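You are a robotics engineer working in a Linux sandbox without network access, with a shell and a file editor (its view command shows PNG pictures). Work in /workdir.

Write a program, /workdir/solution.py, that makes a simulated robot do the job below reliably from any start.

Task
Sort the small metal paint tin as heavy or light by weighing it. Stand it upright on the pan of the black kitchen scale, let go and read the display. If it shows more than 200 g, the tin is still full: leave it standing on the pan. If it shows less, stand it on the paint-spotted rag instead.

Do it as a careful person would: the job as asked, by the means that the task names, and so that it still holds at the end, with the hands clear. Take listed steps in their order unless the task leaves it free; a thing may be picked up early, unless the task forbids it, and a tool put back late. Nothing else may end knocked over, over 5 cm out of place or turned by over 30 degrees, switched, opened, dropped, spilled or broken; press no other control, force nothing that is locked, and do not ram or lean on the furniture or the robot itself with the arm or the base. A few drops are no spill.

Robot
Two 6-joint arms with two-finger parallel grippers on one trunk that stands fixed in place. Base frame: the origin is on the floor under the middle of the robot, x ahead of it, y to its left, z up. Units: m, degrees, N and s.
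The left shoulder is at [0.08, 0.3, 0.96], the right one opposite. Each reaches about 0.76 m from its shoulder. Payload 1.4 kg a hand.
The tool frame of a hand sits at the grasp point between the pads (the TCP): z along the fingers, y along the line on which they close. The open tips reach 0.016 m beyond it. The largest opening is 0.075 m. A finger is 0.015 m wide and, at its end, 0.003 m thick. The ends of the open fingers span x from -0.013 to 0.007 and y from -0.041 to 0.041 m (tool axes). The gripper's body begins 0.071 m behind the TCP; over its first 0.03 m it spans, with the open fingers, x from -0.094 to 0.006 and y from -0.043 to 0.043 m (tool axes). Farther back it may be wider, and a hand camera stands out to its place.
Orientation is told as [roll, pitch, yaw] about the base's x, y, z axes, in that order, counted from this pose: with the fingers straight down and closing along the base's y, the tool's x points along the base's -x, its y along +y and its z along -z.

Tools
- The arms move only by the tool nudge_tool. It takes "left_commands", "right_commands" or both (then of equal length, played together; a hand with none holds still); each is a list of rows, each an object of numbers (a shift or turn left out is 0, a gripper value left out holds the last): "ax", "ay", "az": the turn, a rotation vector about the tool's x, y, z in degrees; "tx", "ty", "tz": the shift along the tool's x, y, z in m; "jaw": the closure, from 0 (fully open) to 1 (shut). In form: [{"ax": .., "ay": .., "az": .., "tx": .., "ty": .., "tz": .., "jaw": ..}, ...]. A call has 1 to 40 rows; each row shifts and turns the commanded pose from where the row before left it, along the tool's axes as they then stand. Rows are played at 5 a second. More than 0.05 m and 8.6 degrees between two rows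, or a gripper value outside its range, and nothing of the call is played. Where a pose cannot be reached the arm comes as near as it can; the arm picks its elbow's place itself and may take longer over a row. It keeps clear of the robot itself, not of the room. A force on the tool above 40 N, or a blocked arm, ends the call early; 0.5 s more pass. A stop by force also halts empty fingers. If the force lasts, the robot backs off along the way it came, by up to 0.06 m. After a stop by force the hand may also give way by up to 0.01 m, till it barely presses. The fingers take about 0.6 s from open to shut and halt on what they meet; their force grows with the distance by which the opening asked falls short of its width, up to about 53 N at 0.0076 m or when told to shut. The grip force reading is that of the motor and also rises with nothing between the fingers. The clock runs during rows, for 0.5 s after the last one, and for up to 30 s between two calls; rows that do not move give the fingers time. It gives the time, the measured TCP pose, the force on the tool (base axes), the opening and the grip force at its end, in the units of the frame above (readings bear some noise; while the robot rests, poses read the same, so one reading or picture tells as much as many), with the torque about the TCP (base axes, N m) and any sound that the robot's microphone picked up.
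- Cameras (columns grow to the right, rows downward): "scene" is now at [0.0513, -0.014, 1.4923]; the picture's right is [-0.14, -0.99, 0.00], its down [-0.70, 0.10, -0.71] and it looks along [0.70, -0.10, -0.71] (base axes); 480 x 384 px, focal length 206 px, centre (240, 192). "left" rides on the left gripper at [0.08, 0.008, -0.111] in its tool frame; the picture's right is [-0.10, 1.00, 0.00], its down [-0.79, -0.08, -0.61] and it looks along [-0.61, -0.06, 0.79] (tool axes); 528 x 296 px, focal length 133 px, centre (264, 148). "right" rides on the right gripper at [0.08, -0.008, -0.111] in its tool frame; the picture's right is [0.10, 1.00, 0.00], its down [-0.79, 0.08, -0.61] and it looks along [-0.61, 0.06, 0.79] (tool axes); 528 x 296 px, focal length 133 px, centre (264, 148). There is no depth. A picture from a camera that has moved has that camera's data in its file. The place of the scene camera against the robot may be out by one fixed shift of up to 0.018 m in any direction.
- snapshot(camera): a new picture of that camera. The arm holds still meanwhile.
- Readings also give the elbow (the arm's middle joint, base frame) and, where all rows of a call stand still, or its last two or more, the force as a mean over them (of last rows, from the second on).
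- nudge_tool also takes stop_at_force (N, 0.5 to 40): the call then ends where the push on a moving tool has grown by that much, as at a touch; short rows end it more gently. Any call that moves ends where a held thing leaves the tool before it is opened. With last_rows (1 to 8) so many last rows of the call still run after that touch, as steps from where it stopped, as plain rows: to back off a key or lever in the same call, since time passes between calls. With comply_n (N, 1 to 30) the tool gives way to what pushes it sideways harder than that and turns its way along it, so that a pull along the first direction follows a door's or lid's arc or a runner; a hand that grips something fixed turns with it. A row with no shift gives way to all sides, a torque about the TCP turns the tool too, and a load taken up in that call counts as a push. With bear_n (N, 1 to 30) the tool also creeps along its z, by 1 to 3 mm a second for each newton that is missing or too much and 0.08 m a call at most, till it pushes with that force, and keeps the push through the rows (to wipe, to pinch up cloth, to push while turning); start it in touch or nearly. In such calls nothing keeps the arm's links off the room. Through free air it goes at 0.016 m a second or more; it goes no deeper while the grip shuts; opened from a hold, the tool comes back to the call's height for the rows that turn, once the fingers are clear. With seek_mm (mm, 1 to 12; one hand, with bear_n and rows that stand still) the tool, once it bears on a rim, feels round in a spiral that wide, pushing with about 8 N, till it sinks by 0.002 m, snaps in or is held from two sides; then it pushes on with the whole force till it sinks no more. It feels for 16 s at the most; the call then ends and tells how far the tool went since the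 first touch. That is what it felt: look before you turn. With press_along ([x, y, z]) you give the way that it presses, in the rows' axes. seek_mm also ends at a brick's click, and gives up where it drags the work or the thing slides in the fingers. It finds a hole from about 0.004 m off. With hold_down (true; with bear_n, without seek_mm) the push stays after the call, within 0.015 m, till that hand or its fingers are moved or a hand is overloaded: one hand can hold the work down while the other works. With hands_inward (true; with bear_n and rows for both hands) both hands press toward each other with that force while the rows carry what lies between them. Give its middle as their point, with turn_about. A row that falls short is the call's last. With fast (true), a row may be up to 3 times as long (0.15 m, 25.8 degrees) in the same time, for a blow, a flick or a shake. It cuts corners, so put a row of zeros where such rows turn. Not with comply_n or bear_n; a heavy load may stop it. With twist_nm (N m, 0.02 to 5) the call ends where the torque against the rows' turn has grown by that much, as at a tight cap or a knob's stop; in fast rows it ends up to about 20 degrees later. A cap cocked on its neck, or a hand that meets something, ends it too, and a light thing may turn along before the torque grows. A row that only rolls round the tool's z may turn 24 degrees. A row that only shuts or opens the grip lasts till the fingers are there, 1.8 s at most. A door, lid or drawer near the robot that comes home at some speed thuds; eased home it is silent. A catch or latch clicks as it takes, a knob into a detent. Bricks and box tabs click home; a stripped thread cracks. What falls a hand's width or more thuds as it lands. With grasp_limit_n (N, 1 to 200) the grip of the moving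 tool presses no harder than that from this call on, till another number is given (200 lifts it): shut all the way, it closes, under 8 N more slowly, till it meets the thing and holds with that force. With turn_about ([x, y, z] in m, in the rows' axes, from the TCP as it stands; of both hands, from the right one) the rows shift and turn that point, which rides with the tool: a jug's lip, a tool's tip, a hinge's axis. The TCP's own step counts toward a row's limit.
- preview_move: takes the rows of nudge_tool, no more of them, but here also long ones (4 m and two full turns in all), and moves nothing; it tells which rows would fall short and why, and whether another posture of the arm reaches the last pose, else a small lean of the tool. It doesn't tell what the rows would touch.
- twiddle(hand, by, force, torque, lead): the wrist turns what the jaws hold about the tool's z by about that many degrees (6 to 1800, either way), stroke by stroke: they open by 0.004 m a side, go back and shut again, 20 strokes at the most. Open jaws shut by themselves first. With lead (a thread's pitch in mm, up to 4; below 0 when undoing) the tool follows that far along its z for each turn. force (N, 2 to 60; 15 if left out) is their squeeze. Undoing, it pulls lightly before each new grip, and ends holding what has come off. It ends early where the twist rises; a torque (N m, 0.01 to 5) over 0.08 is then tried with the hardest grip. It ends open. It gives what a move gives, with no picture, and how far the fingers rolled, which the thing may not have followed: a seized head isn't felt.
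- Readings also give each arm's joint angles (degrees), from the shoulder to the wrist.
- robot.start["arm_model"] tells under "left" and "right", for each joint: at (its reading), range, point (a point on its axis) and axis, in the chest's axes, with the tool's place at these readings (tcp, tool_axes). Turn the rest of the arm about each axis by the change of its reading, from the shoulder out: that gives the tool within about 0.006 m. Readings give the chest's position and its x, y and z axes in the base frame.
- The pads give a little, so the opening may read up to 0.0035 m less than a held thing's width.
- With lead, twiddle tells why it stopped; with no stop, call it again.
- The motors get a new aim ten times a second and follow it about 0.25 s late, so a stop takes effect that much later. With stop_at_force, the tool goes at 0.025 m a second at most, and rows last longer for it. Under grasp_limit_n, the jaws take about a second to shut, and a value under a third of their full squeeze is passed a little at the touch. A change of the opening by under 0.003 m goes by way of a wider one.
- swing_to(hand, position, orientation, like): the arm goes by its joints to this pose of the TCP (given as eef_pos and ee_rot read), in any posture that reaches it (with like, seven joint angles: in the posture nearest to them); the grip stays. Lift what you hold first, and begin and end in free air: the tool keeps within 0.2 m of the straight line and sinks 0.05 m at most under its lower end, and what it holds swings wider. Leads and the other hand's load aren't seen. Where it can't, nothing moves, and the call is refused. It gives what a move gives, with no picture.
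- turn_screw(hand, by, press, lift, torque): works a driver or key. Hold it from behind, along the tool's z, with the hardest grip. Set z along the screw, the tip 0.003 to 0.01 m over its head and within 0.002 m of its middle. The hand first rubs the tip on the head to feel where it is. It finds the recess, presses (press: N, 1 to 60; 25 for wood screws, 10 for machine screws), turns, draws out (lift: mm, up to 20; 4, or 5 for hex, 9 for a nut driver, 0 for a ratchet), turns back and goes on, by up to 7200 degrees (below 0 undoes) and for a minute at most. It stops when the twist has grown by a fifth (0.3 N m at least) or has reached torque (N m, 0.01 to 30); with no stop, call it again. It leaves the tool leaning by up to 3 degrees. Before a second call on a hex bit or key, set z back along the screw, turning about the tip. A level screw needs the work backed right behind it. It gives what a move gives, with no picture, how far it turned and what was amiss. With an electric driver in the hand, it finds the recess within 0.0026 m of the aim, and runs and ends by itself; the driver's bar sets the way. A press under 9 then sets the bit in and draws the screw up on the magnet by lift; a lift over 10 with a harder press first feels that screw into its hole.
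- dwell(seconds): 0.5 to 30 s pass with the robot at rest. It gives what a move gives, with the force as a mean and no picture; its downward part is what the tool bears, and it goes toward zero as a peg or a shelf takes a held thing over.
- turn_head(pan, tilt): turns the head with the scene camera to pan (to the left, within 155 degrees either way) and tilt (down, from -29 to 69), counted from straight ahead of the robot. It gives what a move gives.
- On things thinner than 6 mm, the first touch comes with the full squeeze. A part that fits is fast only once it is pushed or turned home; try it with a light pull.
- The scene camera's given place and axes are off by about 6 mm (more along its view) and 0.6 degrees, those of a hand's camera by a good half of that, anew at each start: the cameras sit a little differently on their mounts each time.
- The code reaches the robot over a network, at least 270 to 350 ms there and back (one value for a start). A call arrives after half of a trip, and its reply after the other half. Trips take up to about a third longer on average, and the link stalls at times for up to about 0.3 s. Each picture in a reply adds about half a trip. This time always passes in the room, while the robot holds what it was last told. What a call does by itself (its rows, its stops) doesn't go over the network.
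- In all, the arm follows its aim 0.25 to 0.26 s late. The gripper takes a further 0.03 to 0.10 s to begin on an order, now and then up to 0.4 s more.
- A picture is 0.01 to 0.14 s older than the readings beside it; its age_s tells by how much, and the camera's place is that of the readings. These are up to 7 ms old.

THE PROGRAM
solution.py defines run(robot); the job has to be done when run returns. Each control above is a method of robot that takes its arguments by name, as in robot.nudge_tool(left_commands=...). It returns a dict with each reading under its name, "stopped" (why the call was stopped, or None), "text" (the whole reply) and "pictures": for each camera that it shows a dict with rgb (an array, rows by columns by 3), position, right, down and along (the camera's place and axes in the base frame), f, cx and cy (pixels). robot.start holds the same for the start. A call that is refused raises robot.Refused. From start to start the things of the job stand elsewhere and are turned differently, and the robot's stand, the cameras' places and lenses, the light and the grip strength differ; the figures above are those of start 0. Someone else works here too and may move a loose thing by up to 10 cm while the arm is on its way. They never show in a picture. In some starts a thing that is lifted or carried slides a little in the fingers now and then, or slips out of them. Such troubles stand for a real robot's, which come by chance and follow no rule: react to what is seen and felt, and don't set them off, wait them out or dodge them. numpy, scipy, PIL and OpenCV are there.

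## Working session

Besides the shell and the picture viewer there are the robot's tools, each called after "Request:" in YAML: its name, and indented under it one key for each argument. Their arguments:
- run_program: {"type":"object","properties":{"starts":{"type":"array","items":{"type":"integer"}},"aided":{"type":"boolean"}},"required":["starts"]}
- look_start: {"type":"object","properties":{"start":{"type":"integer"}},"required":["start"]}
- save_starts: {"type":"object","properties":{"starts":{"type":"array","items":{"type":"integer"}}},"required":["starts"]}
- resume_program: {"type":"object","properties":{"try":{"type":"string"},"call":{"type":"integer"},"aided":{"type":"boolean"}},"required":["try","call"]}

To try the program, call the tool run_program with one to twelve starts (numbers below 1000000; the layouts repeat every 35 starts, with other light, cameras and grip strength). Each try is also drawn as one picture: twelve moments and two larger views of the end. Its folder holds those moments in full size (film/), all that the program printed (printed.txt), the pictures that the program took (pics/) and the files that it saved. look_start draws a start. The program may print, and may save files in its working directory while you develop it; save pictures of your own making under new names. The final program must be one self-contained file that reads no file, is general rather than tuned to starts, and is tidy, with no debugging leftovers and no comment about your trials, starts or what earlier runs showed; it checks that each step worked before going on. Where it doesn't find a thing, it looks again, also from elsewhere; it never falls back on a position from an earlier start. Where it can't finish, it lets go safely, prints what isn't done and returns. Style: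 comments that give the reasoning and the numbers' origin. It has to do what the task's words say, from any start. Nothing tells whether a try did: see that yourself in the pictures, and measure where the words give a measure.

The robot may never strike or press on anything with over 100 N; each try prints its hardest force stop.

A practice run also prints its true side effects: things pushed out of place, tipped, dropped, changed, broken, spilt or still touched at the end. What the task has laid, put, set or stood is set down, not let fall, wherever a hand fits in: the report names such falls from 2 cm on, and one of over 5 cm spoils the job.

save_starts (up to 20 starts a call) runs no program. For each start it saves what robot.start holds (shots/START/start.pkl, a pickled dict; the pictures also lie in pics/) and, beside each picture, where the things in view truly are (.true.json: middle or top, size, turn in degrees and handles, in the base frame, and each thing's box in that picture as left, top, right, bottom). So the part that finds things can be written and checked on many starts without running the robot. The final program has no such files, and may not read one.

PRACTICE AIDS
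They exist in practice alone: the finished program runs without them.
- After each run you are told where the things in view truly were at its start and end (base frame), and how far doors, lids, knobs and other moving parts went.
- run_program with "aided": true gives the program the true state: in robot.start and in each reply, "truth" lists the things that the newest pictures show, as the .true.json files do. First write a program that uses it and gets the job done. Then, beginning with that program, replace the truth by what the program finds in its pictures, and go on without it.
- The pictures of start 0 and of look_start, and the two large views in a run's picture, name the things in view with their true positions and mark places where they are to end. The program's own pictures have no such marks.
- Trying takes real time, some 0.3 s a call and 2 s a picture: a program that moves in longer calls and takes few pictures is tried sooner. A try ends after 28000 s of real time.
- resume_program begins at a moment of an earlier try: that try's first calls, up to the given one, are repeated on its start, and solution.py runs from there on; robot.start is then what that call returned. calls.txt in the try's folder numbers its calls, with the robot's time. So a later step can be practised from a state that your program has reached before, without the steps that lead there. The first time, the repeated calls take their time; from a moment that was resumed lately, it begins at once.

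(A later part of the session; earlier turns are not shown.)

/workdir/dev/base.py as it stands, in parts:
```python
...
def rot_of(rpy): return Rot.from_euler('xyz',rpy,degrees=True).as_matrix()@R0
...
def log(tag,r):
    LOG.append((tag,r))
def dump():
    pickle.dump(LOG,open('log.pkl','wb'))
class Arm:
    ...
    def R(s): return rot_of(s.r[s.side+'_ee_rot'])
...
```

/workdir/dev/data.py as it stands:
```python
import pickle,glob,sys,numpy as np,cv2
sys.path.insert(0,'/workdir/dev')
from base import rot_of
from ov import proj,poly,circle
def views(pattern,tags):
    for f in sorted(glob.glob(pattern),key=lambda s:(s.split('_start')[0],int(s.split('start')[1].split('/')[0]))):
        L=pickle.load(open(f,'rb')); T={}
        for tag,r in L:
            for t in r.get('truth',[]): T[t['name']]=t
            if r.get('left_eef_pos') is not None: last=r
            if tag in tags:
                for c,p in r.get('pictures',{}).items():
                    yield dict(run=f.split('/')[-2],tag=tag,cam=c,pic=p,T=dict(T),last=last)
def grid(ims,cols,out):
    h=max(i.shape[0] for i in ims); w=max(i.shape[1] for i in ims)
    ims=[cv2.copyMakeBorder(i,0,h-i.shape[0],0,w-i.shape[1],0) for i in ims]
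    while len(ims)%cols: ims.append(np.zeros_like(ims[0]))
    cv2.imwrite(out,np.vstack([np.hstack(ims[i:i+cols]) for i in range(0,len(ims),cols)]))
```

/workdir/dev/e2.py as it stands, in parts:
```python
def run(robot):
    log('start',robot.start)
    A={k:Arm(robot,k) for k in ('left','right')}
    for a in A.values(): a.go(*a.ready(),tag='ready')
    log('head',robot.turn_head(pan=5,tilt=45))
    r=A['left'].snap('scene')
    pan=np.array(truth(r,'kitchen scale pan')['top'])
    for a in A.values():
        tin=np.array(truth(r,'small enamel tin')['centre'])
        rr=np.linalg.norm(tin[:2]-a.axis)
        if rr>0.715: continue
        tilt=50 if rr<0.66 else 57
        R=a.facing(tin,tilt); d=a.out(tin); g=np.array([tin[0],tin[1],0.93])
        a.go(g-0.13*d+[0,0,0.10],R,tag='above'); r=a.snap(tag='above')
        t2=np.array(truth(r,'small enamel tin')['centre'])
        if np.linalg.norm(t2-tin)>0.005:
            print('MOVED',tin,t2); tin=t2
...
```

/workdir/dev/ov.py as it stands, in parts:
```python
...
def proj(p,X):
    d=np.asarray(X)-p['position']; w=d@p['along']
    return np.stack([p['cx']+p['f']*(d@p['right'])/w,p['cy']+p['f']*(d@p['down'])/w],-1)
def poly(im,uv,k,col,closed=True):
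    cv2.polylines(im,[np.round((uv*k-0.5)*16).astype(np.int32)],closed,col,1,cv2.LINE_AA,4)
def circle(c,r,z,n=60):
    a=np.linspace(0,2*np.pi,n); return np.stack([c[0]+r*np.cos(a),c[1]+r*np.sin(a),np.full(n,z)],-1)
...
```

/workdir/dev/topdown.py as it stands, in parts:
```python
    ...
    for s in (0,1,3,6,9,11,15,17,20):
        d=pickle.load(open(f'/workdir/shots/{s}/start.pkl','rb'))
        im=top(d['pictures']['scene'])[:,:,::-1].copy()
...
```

View /workdir/view/a.png

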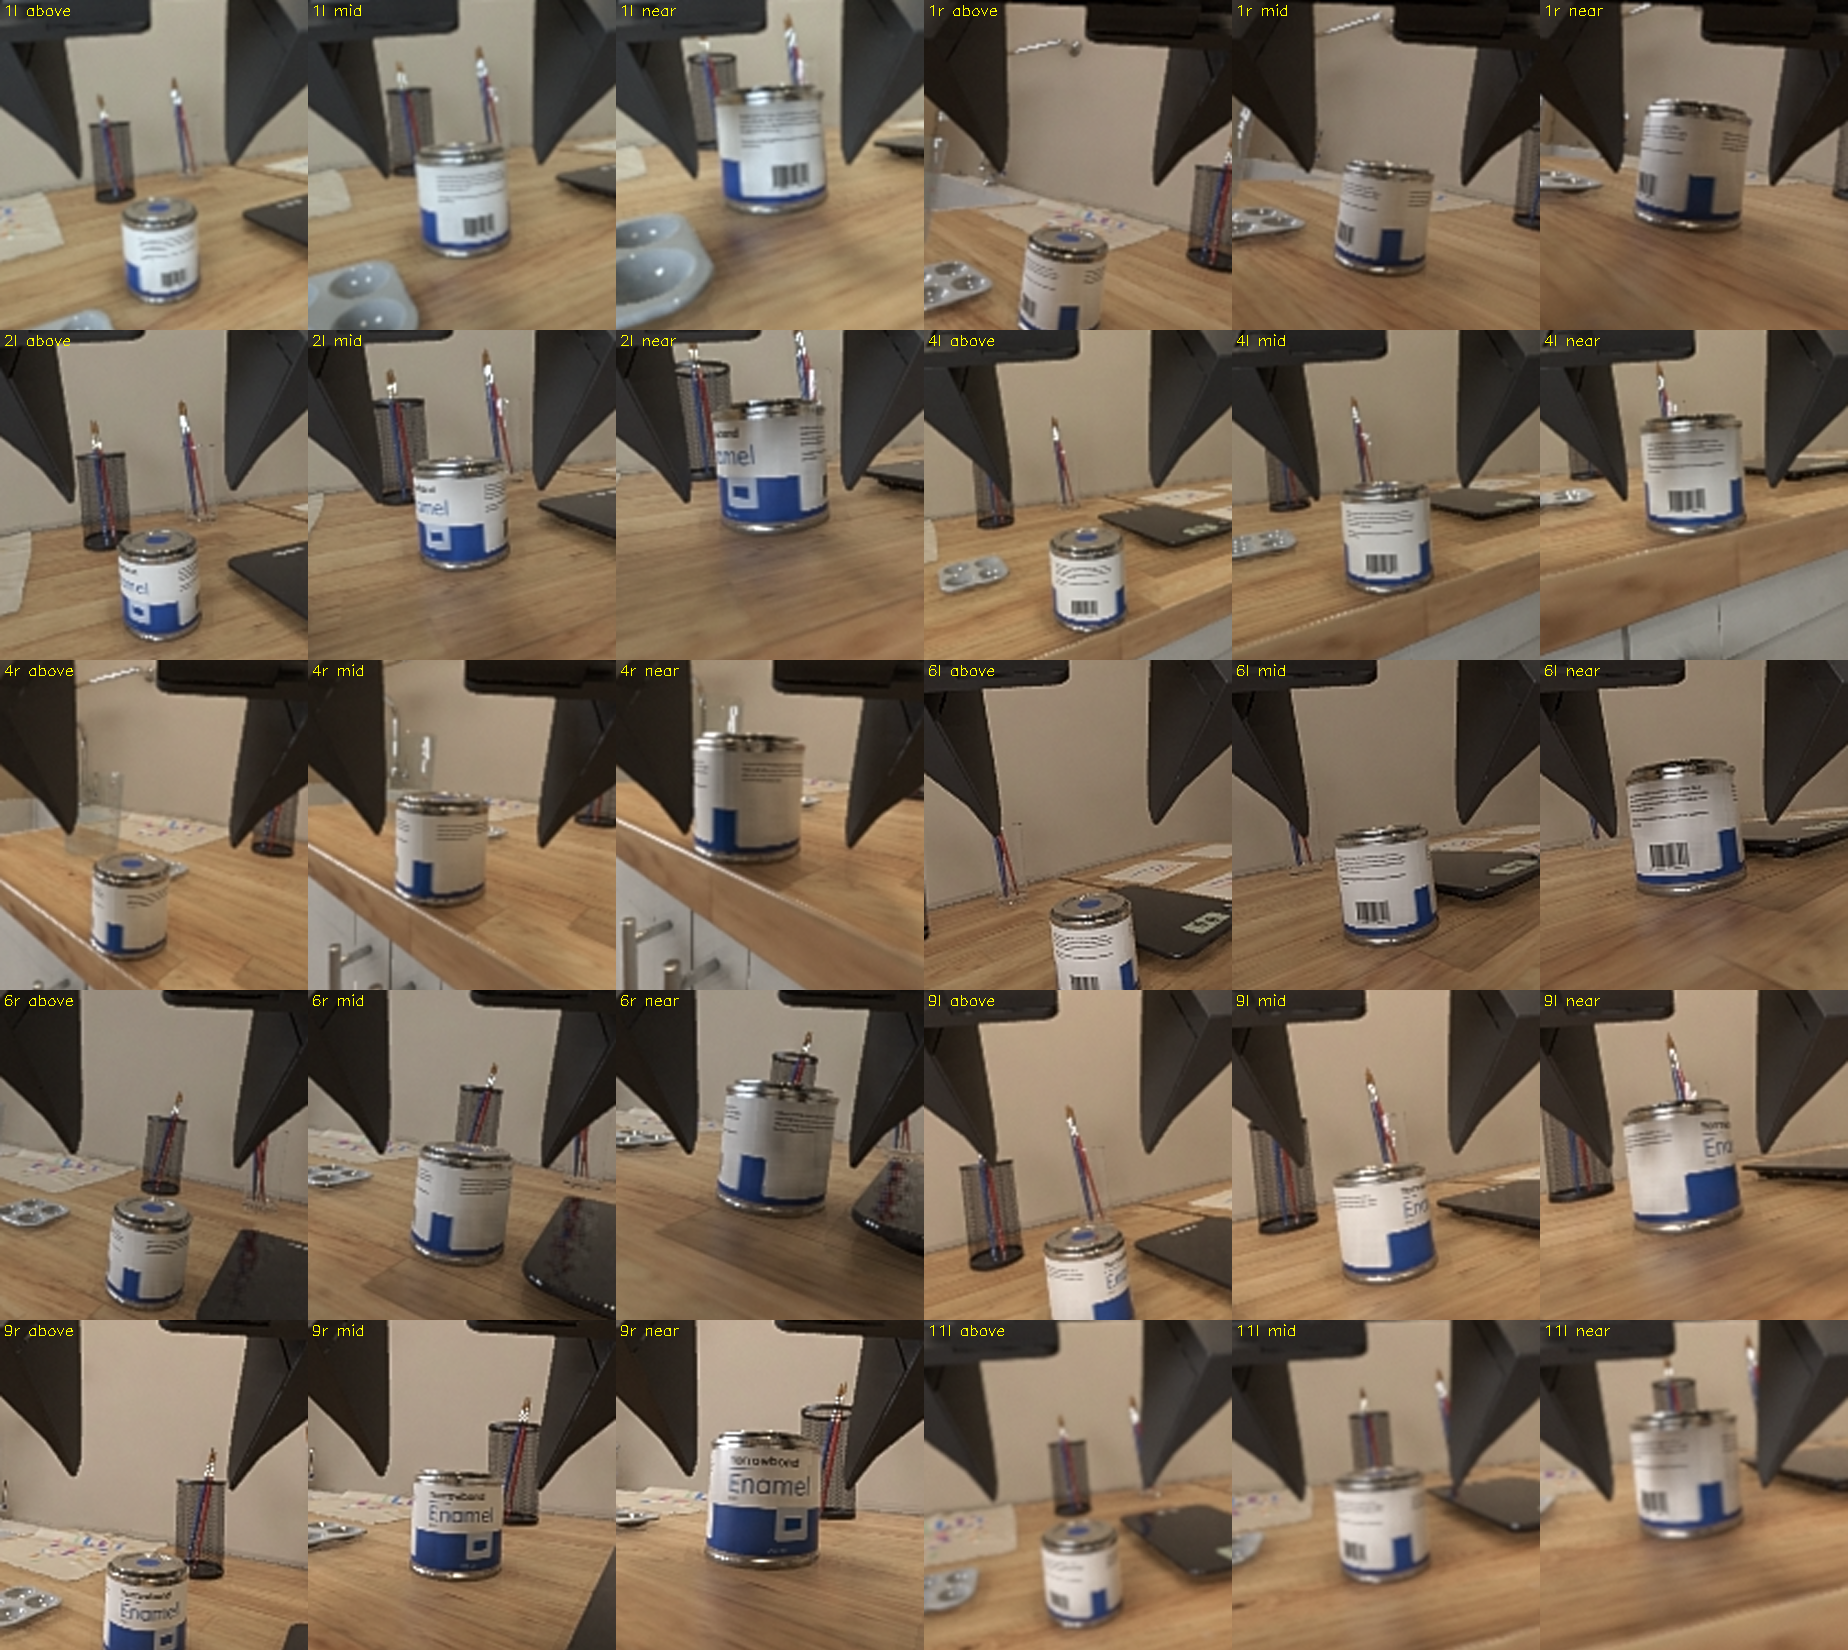

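```bash
cd /workdir; python3 - <<'E'
import sys; sys.path.insert(0,'/workdir/dev')
from data import *
M={'left':[],'right':[]}; I={'left':[],'right':[]}
for v in views('/workdir/runs/006_*/log.pkl',('above','mid','near','scale')):
    c=v['cam'];p=v['pic'];P=np.array(v['last'][c+'_eef_pos']); R=rot_of(v['last'][c+'_ee_rot'])
    M[c].append(np.r_[R.T@(p['position']-P),(R.T@np.array([p['right'],p['down'],p['along']]).T).T.ravel()])
    if v['tag']=='above': I[c].append(p['rgb'])
np.set_printoptions(suppress=True,precision=4,linewidth=150)
for c in M: print(c,np.median(M[c],0),'\n',np.std(M[c],0))
S={'left':[],'right':[]}
for s in range(25):
    d=pickle.load(open(f'shots/{s}/start.pkl','rb'))
    for c in S:
        p=d['pictures'][c];P=np.array(d[c+'_eef_pos']); R=rot_of(d[c+'_ee_rot'])
        S[c].append(np.r_[R.T@(p['position']-P),(R.T@np.array([p['right'],p['down'],p['along']]).T).T.ravel()])
for c in M: print('start',c,np.median(S[c],0),'\n',np.std(S[c],0))
out=[]
for c in I:
    m=np.median(M[c],0); cam=dict(position=m[:3],right=m[3:6],down=m[6:9],along=m[9:],f=133,cx=264,cy=148)
    im=np.mean(I[c],0)[:,:,::-1]; im=(255*(im/255)**0.6).astype('u1'); k=4
    im=cv2.resize(im,None,fx=k,fy=k,interpolation=cv2.INTER_CUBIC)
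    for y in (-1,1):
        poly(im,proj(cam,np.array([[0.007,y*.0375,.016],[-.013,y*.0375,.016],[-.09,y*.0375,-.071],[.006,y*.0375,-.071]])),k,(0,0,255))
    im=im[110*k:260*k,150*k:380*k].copy()
    for u in range(160,380,20): cv2.putText(im,str(u),((u-150)*k-12,12),0,0.4,(255,0,0),1); cv2.line(im,((u-150)*k,14),((u-150)*k,24),(255,0,0))
    for u in range(120,260,20): cv2.putText(im,str(u),(12,(u-110)*k+4),0,0.4,(255,0,0),1); cv2.line(im,(0,(u-110)*k),(10,(u-110)*k),(255,0,0))
    out.append(im)
grid(out,2,'view/a.png')
E
```

```text
left [ 0.0803  0.0075 -0.1098 -0.0974  0.9953 -0.0003 -0.7869 -0.0773 -0.6122 -0.6094 -0.0595  0.7907] 
 [0.0009 0.0009 0.0012 0.0009 0.0001 0.001  0.0008 0.0008 0.0009 0.0009 0.0011 0.0007]
right [ 0.0806 -0.0077 -0.1106  0.0976  0.9952  0.0001 -0.7868  0.077  -0.6123 -0.6093  0.0597  0.7906] 
 [0.0002 0.0003 0.0002 0.0005 0.0001 0.0008 0.0007 0.0005 0.001  0.0009 0.0009 0.0008]
start left [ 0.0803  0.008  -0.1105 -0.0972  0.9953 -0.     -0.7871 -0.0768 -0.612  -0.6091 -0.0596  0.7909] 
 [0.0013 0.001  0.0001 0.0011 0.0001 0.0009 0.0006 0.001  0.0008 0.0008 0.001  0.0006]
start right [ 0.0805 -0.0079 -0.1106  0.0978  0.9952 -0.0001 -0.7869  0.0772 -0.6123 -0.6094  0.0597  0.7907] 
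 [0.0003 0.0003 0.0002 0.001  0.0001 0.0009 0.0007 0.0011 0.0009 0.0009 0.0008 0.0007]
```

View /workdir/view/a.png

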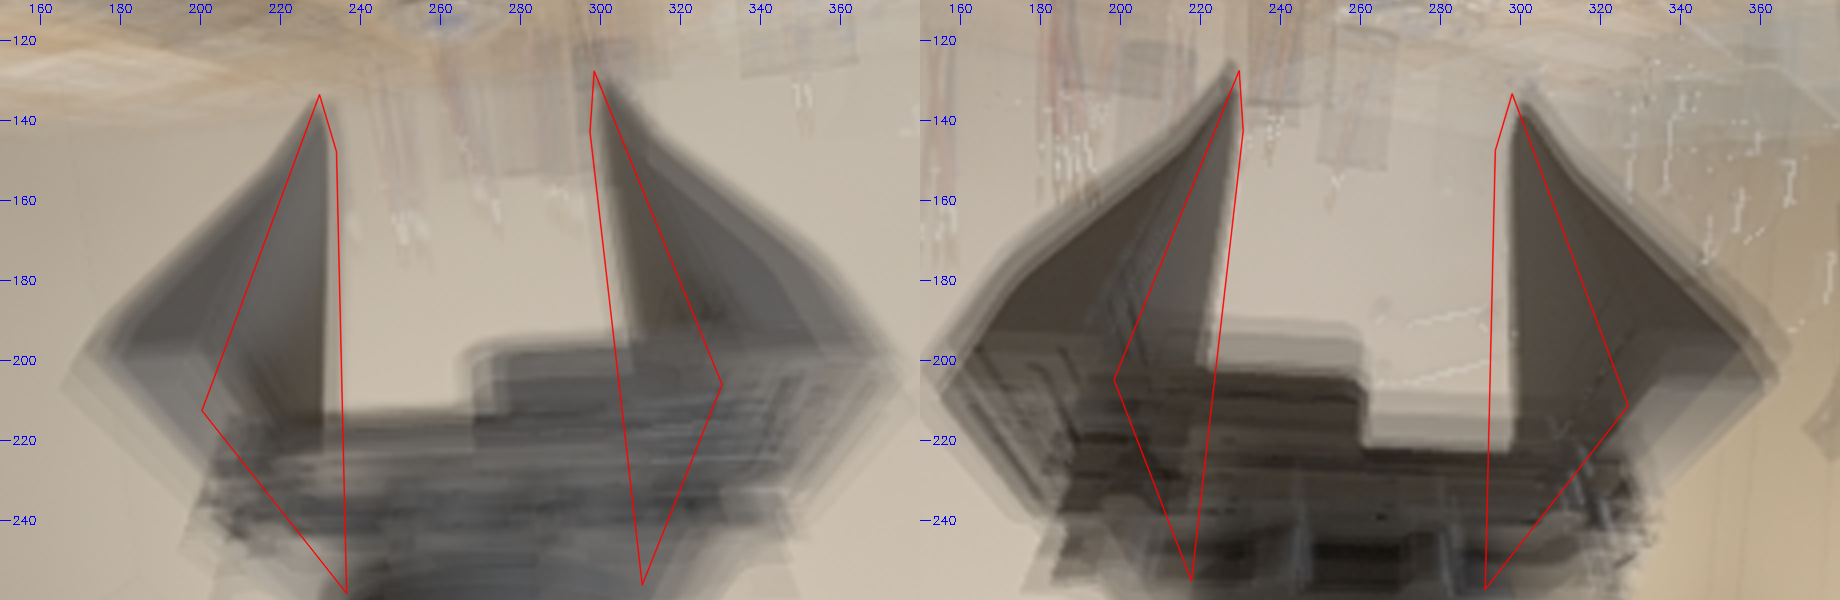

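```bash
cd /workdir; cat > dev/fing.py <<'E'
import sys; sys.path.insert(0,'/workdir/dev')
from data import *
from scipy.optimize import minimize
np.set_printoptions(suppress=True,precision=4,linewidth=150)
def mount(c):
    s=1 if c=='left' else -1
    return np.array([0.0805,s*0.008,-0.1105]),np.array([[-s*0.0975,0.9952,0],[-0.7869,-s*0.0772,-0.6123],[-0.6093,-s*0.0597,0.7907]])
def pr(c,X,shift):
    p,A=mount(c); d=(X[None]-p-shift[:,None])@A.T
    return np.stack([264+133*d[...,0]/d[...,2],148+133*d[...,1]/d[...,2]],-1)
def samp(im,uv): return cv2.remap(im,(uv[...,0]-.5).astype('f4'),(uv[...,1]-.5).astype('f4'),cv2.INTER_LINEAR,borderMode=cv2.BORDER_REPLICATE)
def outline(q):
    return np.array([[q[0],.0375,-.04],[q[1],.0375,.012],[.006,q[2],.014],[.006,q[3],-.012],[.006,q[4],q[5]]])
def score(c,lum,q,shift,w=1.3):
    V=outline(q); tot=0
    for s in (1,-1):
        uv=pr(c,V*[1,s,1],shift)
        for a,b,n in ((0,1,14),(2,3,8),(3,4,12)):
            t=np.linspace(.05,.95,n)[:,None]; d=uv[:,b]-uv[:,a]; P=uv[:,a,None]+t*d[:,None]
            nrm=s*np.stack([d[:,1],-d[:,0]],-1)/np.linalg.norm(d,axis=1)[:,None]
            tot=tot+np.tanh((samp(lum,P+w*nrm[:,None])-samp(lum,P-w*nrm[:,None]))/80).sum(1)
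    return tot/68
def climb(f,x,sp,rounds=8,n=200):
    rng=np.random.default_rng(0); x=np.array(x,float); sp=np.array(sp,float)
    for _ in range(rounds):
        X=x+sp*rng.standard_normal((n,len(x))); X[0]=x; s=f(X); top=X[np.argsort(-s)[:n//10]]
        x=top.mean(0); sp=0.7*top.std(0)+0.3*sp
    return x,f(x[None])[0]
D=[(v['run'],v['cam'],v['pic']['rgb']) for v in views('/workdir/runs/006_*/log.pkl',('above',))]
for s in range(25):
    d=pickle.load(open(f'shots/{s}/start.pkl','rb'))
    for c in ('left','right'): D.append((f's{s}',c,d['pictures'][c]['rgb']))
LU=[cv2.GaussianBlur(r.astype('f4').mean(2),(0,0),0.7) for _,_,r in D]
q=np.array([-.035,-.002,.041,.048,.056,-.066])
for it in range(5):
    sh=np.array([climb(lambda X:score(c,l,q,X,2.5 if it<2 else 1.3),[0,0,0],[.004]*3)[0] for (_,c,_),l in zip(D,LU)])
    m=sh.mean(0); sh2=sh-[m[0],0,m[2]]
    r=minimize(lambda z:-np.mean([score(c,l,z/1000,s[None],2.5 if it<2 else 1.3)[0] for (_,c,_),l,s in zip(D,LU,sh2)]),q*1000,method='Nelder-Mead',options=dict(initial_simplex=np.vstack([q*1000,q*1000+np.eye(6)*2]),maxfev=200))
    q=r.x/1000; print(q,-r.fun,m,sh.std(0))
ims=[]
for i,((n,c,rgb),l) in enumerate(zip(D,LU)):
    s,sc=climb(lambda X:score(c,l,q,X),[0,0,0],[.004]*3)
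    if i<13 or int(n[1:]) in (1,2,4,6,9,11,14,15): print(n,c,(s*1000).round(1),round(sc,2))
    if i<9:
        im=cv2.resize(rgb[:,:,::-1],None,fx=3,fy=3,interpolation=cv2.INTER_CUBIC)
        for y in (1,-1): poly(im,pr(c,outline(q)*[1,y,1],s[None])[0],3,(0,0,255),False)
        ims.append(im[110*3:240*3,150*3:380*3])
grid(ims,3,'view/a.png')
E
python3 dev/fing.py
```

```text
[-0.0404 -0.0118  0.0408  0.0451  0.0531 -0.0305] 0.6984466314315796 [ 0.0022 -0.0004 -0.0075] [0.0028 0.0021 0.0034]
[-0.0397 -0.0095  0.0412  0.0449  0.0527 -0.0301] 0.705505907535553 [ 0.0002 -0.0003 -0.0006] [0.0029 0.0021 0.0035]
[-0.0425 -0.0079  0.0404  0.045   0.0522 -0.0291] 0.6514073014259338 [ 0.0005 -0.0003 -0.0014] [0.0028 0.0021 0.0031]
[-0.0423 -0.0082  0.0404  0.0451  0.052  -0.0287] 0.6520466804504395 [ 0.0001 -0.0003 -0.0005] [0.0028 0.0021 0.0031]
[-0.0423 -0.0085  0.0404  0.045   0.0519 -0.0284] 0.6521045565605164 [ 0.0001 -0.0003 -0.0004] [0.0028 0.0021 0.003 ]
006_start1 left [ 1.5  0.9 -2.7] 0.77
006_start1 right [-2.6  0.4 -2.3] 0.74
006_start2 left [-0.2 -0.7  5. ] 0.78
006_start4 left [ 6.7  3.  -3.5] 0.69
006_start4 right [-6.8 -0.6  2.5] 0.67
006_start6 left [-0.6 -0.8  1.2] 0.76
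006_start6 right [-2.6  1.   4.3] 0.79
006_start9 left [ 1.7 -3.7 -0.9] 0.79
006_start9 right [ 2.7 -0.8  2.9] 0.88
006_start11 left [ 0.4 -3.4 -2.6] 0.71
006_start14 left [ 0.3 -0.2 -1.4] 0.69
006_start14 right [-1.  -1.4  4.3] 0.81
006_start15 left [ 2.4 -5.8 -0.6] 0.74
s1 left [ 1.7  0.9 -3.1] 0.69
s1 right [-2.7  0.4 -2.3] 0.54
s2 left [-0.1 -0.6  4.8] 0.73
s2 right [-1.  -3.3 -6. ] 0.56
s4 left [ 7.3  3.  -5.3] 0.63
s4 right [-6.8 -0.6  2.3] 0.53
s6 left [-0.6 -0.8  1.3] 0.72
s6 right [-2.6  0.9  4.2] 0.6
s9 left [ 1.8 -3.7 -1.5] 0.7
s9 right [ 2.6 -0.8  2.8] 0.64
s11 left [ 0.3 -3.4 -2.5] 0.6
s11 right [-1.9  0.3  1.3] 0.56
s14 left [ 0.4 -0.1 -1.8] 0.72
s14 right [-0.9 -1.3  3.2] 0.58
s15 left [ 2.4 -5.8 -0.8] 0.63
s15 right [-0.6  1.4 -1.3] 0.53
```

View /workdir/view/a.png

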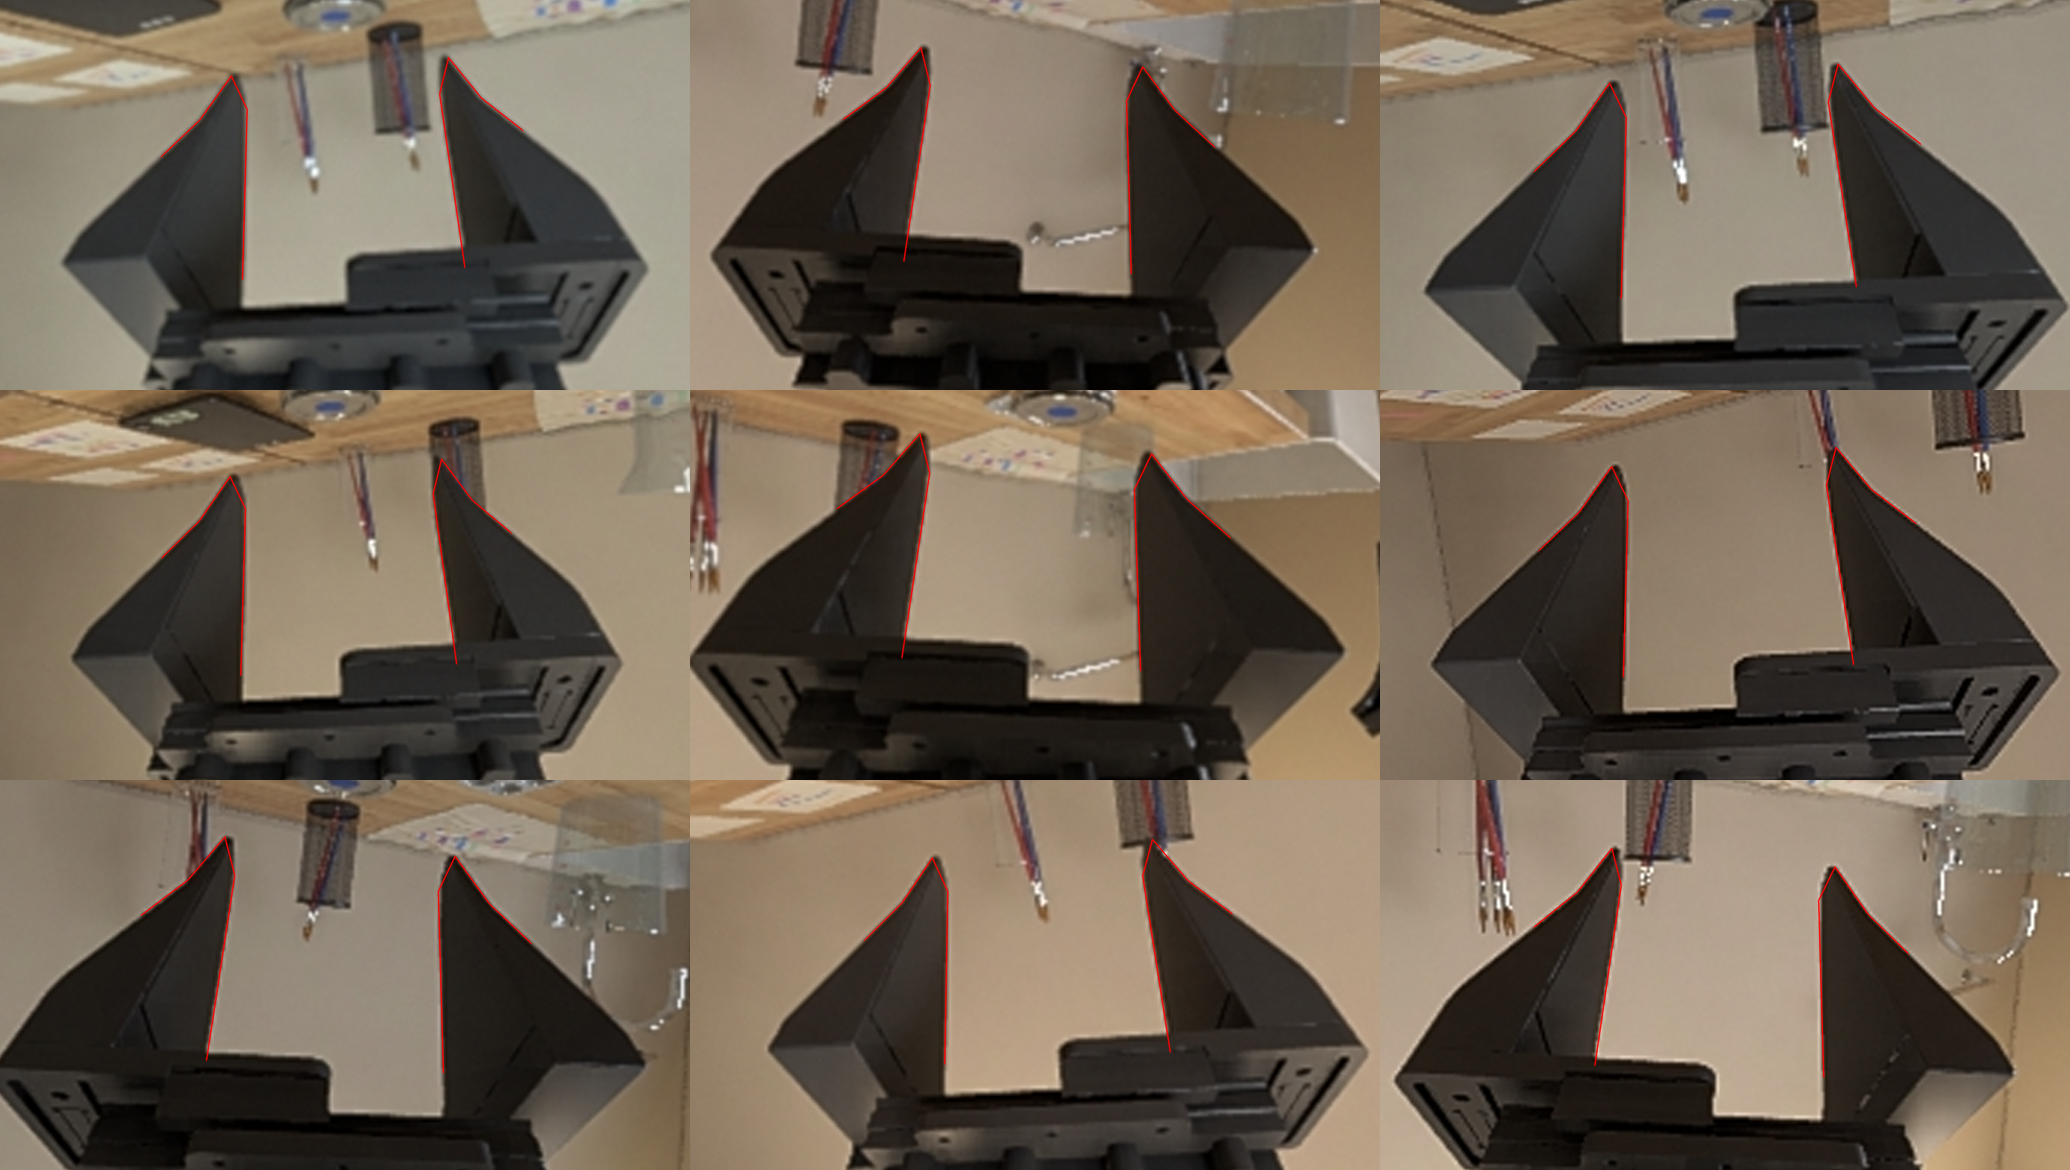

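```bash
cd /workdir; cat > dev/vis.py <<'E'
import numpy as np, cv2
UP=np.array([0.,0.,1.])
def unit(v): return v/np.linalg.norm(v,axis=-1,keepdims=True)
def climb(score,start,spread,rounds=8,n=300,first=None):
    rng=np.random.default_rng(0); best=np.array(start,float); spread=np.array(spread,float)
    for k in range(rounds):
        trials=best+spread*rng.standard_normal((first if first and k==0 else n,len(best))); trials[0]=best
        top=trials[np.argsort(-score(trials))[:n//12]]
        best=top[:5].mean(0) if k else top[0]; spread=0.7*top.std(0)+0.3*spread
    return best,float(score(best[None])[0])
FINGER=np.array([[-.0423,.0375,-.04],[-.0085,.0375,.012],[.006,.0404,.014],[.006,.045,-.012],[.006,.052,-.0285]])
def mount(c):
    s=1 if c=='left' else -1
    return np.array([0.0805,s*0.008,-0.1105]),np.array([[-s*0.0975,0.9952,0],[-0.7869,-s*0.0772,-0.6123],[-0.6093,-s*0.0597,0.7907]])
class View:
    def __init__(s,pic,shift=None,side=None):
        s.rgb=pic['rgb']; s.f=pic['f']; s.c=np.array([pic['cx'],pic['cy']])
        s.eye=np.array(pic['position']); s.axes=np.array([pic['right'],pic['down'],pic['along']])
        im=cv2.GaussianBlur(s.rgb.astype('f4'),(0,0),0.6)+20
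        s.lum=np.log(im.mean(2)); s.warm=np.log(im[...,0]/im[...,2])
        free=np.ones(s.lum.shape,'f4')
        if side:
            at,ax=mount(side); s.R=s.axes.T@ax; s.tcp=s.eye-s.R@at
            s.eye=s.eye+s.R@shift
            half=np.vstack([[[-.055,.0375,-.06]],FINGER,[[.006,.066,-.06],[-.02,.05,-.10]]])
            polys=[half,half*[1,-1,1],np.array([[-.03,.06,-.06],[-.03,-.06,-.06],[-.03,-.06,-.16],[-.03,.06,-.16]])]
            for P in polys: cv2.fillPoly(free,[np.round((s.pixel(s.tcp+P@s.R.T)-.5)*8).astype('i4')],0,shift=3)
        s.feat=np.dstack([s.lum,s.warm,free])
    def pixel(s,X):
        d=(X-s.eye)@s.axes.T
        return s.c+s.f*d[...,:2]/np.maximum(d[...,2:],1e-3)
    def at(s,uv,im=None):
        uv=(uv-.5).astype('f4')
        return cv2.remap(s.feat if im is None else im,uv,None,cv2.INTER_LINEAR)
def calib(pic,side):
    at,ax=mount(side); lum=cv2.GaussianBlur(pic['rgb'].astype('f4').mean(2),(0,0),0.7)
    def score(sh):
        tot=0
        for s in (1,-1):
            d=(FINGER*[1,s,1]-at-sh[:,None])@ax.T; uv=np.array([pic['cx'],pic['cy']])-.5+pic['f']*d[...,:2]/d[...,2:]
            for a,b,n in ((0,1,14),(2,3,8),(3,4,12)):
                t=np.linspace(.05,.95,n)[:,None]; d=uv[:,b]-uv[:,a]; P=uv[:,a,None]+t*d[:,None]
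                nrm=1.3*s*unit(np.stack([d[:,1],-d[:,0]],-1))[:,None]
                g=lambda q:cv2.remap(lum,q.astype('f4'),None,cv2.INTER_LINEAR)
                tot=tot+np.tanh((g(P+nrm)-g(P-nrm))/80).sum(1)
        return tot/68
    return climb(score,[0,0,0],[.004]*3)
PROF=dict(r=0.035,z1=0.005,z2=0.065,top=0.075,dot=0.011)
def tin_parts(view,foot,axis,w=1.2,P=PROF,draw=None):
    to=view.eye-foot; h=(to*axis).sum(1,keepdims=True); flat=to-h*axis; d=np.linalg.norm(flat,axis=1,keepdims=True)
    e1=flat/d; e2=np.cross(axis,e1)
    def pts(phi,z,r):
        phi,z,r=[a[...,None] for a in np.broadcast_arrays(phi,z,r)]
        return foot[:,None]+z*axis[:,None]+r*(np.cos(phi)*e1[:,None]+np.sin(phi)*e2[:,None])
    def step(X,out):
        a=view.pixel(X); b=view.pixel(X+1e-3*out); n=w*unit(b-a+1e-9)
        if draw is not None: draw.append(a[0])
        i,o=view.at(a-n),view.at(a+n)
        return (o-i)[...,0],(o-i)[...,1],np.minimum(i[...,2],o[...,2])
    one=np.ones((len(foot),1)); ax=axis[:,None]
    tan=np.arccos(np.minimum(P['r']/d,.9)); z=np.linspace(.008,.062,12)*one
    S={}
    for sg in (1,-1):
        X=pts(sg*tan,z,P['r']); dl,dw,ok=step(X,X-pts(sg*tan,z,0.)) 
        S['side%d'%sg]=(np.tanh(np.hypot(dl,2*np.maximum(dw,0))/.45)*ok).mean(1)
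    arc=np.linspace(-.85,.85,14)*tan
    dl,dw,ok=step(pts(arc,P['z1'],P['r']),-ax); S['stripe']=(np.tanh(dw/.5)*ok).mean(1)
    dl,dw,ok=step(pts(arc,P['z2'],P['r']),ax); S['top']=(np.tanh(-dl/.4)*ok).mean(1)
    seen=np.clip((h-P['top'])/d/0.25,0,1)[:,0]
    ring=np.linspace(0,2*np.pi,9)[:-1]*one
    c=view.at(view.pixel(pts(ring,P['top'],P['dot']*.4))); o=view.at(view.pixel(pts(ring,P['top'],P['dot']*1.7)))
    if draw is not None: draw.append(view.pixel(pts(ring,P['top'],P['dot']))[0]); draw.append(view.pixel(pts(np.linspace(0,6.28,30)*one,P['top'],.0355))[0]); draw.append(view.pixel(pts(arc,0,.036))[0])
    S['dot']=seen*(np.tanh((o-c)[...,1]/.5)*c[...,2]).mean(1)
    return S
def tin_score(view,foot,axis,w=1.2,P=PROF):
    S=tin_parts(view,foot,axis,w,P)
    return S['side1']+S['side-1']+S['stripe']+S['top']+0.7*S['dot']
def fit_tin(view,guess,spread=.02,P=PROF):
    axis=lambda q:unit(np.c_[q[:,3:5],np.ones(len(q))])
    def sc(w): return lambda q:tin_score(view,q[:,:3],axis(q),w,P)-0.03*((q[:,3:5]/.06)**2).sum(1)
    q,_=climb(sc(2.2),np.r_[guess,0,0],[spread]*3+[.02]*2,5,first=6000)
    q,s=climb(sc(1.2),q,[.003]*3+[.025]*2,10)
    return q[:3],axis(q[None])[0],s
E
cat > dev/t1.py <<'E'
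import sys,time; sys.path.insert(0,'/workdir/dev')
from data import *; from vis import *
np.set_printoptions(suppress=True,precision=1,linewidth=150)
ims=[];SH={};fits=[]
for v in views('/workdir/runs/006_*/log.pkl',('above','mid','near')):
    c=v['cam']; key=(v['run'],c)
    if key not in SH: SH[key]=calib(v['pic'],c)[0]
    V=View(v['pic'],SH[key],c); t=np.array(v['T']['small enamel tin']['centre']); t[2]=.87
    t0=time.time(); foot,ax,s=fit_tin(V,t); dt=time.time()-t0
    fits.append((V,foot,ax,v['tag'],key))
    y=V.R[:,1]; out=np.cross(y,UP); B=np.array([out,y,UP])
    dr=[]; S=tin_parts(V,foot[None],ax[None],draw=dr)
    print(v['run'][9:],c[0],v['tag'].ljust(5),B@(foot-t)*1000,np.degrees(B@ax)[:2],round(s,2),' '.join('%.2f'%x[0] for x in S.values()))
    k=3; im=V.rgb[:,:,::-1].copy(); im[V.feat[...,2]==0]//=np.array([1,2,2],'u1'); im=cv2.resize(im,None,fx=k,fy=k,interpolation=cv2.INTER_CUBIC)
    for d in dr:
        for p in d: cv2.circle(im,tuple(np.round((p*k-.5)*16).astype(int)),12,(0,255,0),-1,cv2.LINE_AA,4)
    u,w=(V.pixel(foot+.037*ax)*k).astype(int); im=im[max(w-120,0):w+120,u-140:u+140][::-1,::-1].copy()
    cv2.putText(im,v['run'][9:]+c[0]+' '+v['tag'],(3,15),0,0.5,(0,255,255),1); ims.append(im)
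print(dt); grid(ims[:36],6,'/workdir/view/a.png'); pickle.dump(fits,open('/tmp/fits.pkl','wb'))
E
python3 dev/t1.py
```

```text
1 l above [ 4.8 -2.1 16.2] [-1.  -0.3] 3.41 0.74 0.88 0.51 0.80 0.70
1 l mid   [ 5.  -4.5 14.3] [-1.5 -0.8] 2.86 0.67 0.88 0.57 0.70 0.07
1 l near  [ 1.6 -4.8 13.4] [ 0.1 -0.4] 2.56 0.55 0.87 0.64 0.50 0.00
1 r above [ 1.7  6.1 15.9] [ 0.  -1.6] 2.97 0.44 0.88 0.43 0.73 0.72
1 r mid   [-4.   6.8 14.2] [ 0.3 -1.7] 2.13 0.41 0.74 0.44 0.55 -0.00
1 r near  [ 3.8  6.2 15. ] [-1.2 -1.7] 2.09 0.44 0.65 0.48 0.53 -0.00
2 l above [12.2 -1.4 19.9] [-2.1 -1.6] 3.62 0.72 0.92 0.60 0.85 0.77
2 l mid   [ 7.6 -3.6 18.6] [-1.1 -0.9] 3.07 0.67 0.94 0.69 0.76 0.03
2 l near  [ 3.8 -6.5 17.8] [-0.7  0.1] 2.7 0.52 0.95 0.72 0.51 0.00
4 l above [ 6.6 -2.8  6.2] [ 0.5 -1.9] 3.62 0.85 0.91 0.58 0.78 0.73
4 l mid   [ 7.4 -3.8  6.5] [-1.1 -1.9] 3.13 0.80 0.86 0.66 0.75 0.10
4 l near  [ 6.6 -1.2  6.5] [ 1.4 -0.8] 2.71 0.66 0.81 0.72 0.52 0.00
4 r above [11.3 16.9 24.8] [-1.3  1.8] 2.94 0.43 0.92 0.40 0.67 0.76
4 r mid   [ 3.9 17.9 22.8] [-2.1  1.5] 2.43 0.43 0.87 0.38 0.73 0.06
4 r near  [48.7 16.9  7. ] [ 1.4 -0.3] 1.72 0.48 0.63 0.48 0.13 -0.00
6 l above [ 5.8 -7.1  7.5] [-0.4  0.5] 3.77 0.91 0.85 0.61 0.88 0.76
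6 l mid   [ 6.8 -4.7  6.8] [0.7 1.5] 3.11 0.67 0.87 0.78 0.80 0.00
6 l near  [ 3.1 -1.1  8.3] [0.2 2.5] 2.89 0.63 0.74 0.80 0.73 0.00
6 r above [-3.2  6.8  5.7] [ 1.1 -1.9] 3.15 0.58 0.86 0.42 0.76 0.78
6 r mid   [1.4 4.3 5.3] [-0.9 -1.7] 2.45 0.53 0.80 0.47 0.59 0.08
6 r near  [0.5 1.7 5.8] [-0.2 -2. ] 2.27 0.63 0.62 0.56 0.47 -0.00
9 l above [ 4.4 -7.7 -0.5] [0.2 2. ] 3.61 0.79 0.88 0.59 0.85 0.73
9 l mid   [ 3.2 -3.6  1. ] [0.5 2.4] 3.03 0.72 0.83 0.72 0.76 0.01
9 l near  [ 1.6 -0.5  2.2] [1.2 3.3] 2.7 0.65 0.70 0.75 0.63 0.00
9 r above [9.8 1.8 5.7] [-0.8  1.5] 3.33 0.65 0.85 0.57 0.78 0.70
9 r mid   [-5.7  3.9  8.1] [-0.7  1.9] 2.66 0.87 0.78 0.43 0.59 -0.00
9 r near  [4.3 4.9 8.7] [-0.9  1.1] 2.55 0.82 0.52 0.66 0.55 0.00
11 l above [-0.5 -2.7 13.6] [ 0.5 -0.2] 3.02 0.57 0.87 0.44 0.68 0.65
11 l mid   [ 4.7  0.3 10.8] [-1.3 -0.5] 2.45 0.46 0.85 0.43 0.66 0.09
11 l near  [54.9  7.6 -7.4] [1.2 1. ] 2.01 0.52 0.77 0.53 0.19 -0.00
14 l above [-0.8  0.6 -1. ] [ 1.6 -0.7] 3.52 0.85 0.87 0.47 0.81 0.75
14 l mid   [ 3.1 -0.2 -0.6] [-0.1 -0.1] 2.89 0.75 0.87 0.52 0.67 0.10
14 l near  [ 4.9 -0.5  0.3] [1.1 0.1] 2.62 0.63 0.80 0.61 0.59 0.00
14 r above [ 4.   8.5 20.2] [-1.9  0.5] 2.95 0.48 0.86 0.38 0.76 0.67
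14 r mid   [-2.2  9.  17.5] [-0.5  1. ] 2.06 0.51 0.69 0.39 0.47 -0.00
14 r near  [ 2.3  8.6 17.5] [-1.3  1. ] 2.13 0.54 0.56 0.57 0.46 -0.00
15 l above [13.2  3.7 22.3] [-1.9 -3.6] 3.12 0.55 0.87 0.53 0.74 0.67
15 l mid   [ 7.9  1.2 20.8] [-1.6 -2.7] 2.61 0.48 0.92 0.58 0.63 0.03
15 l near  [ 2.  -1.5 19. ] [-0.6 -1.7] 2.26 0.33 0.92 0.61 0.40 -0.00
0.19462227821350098
```

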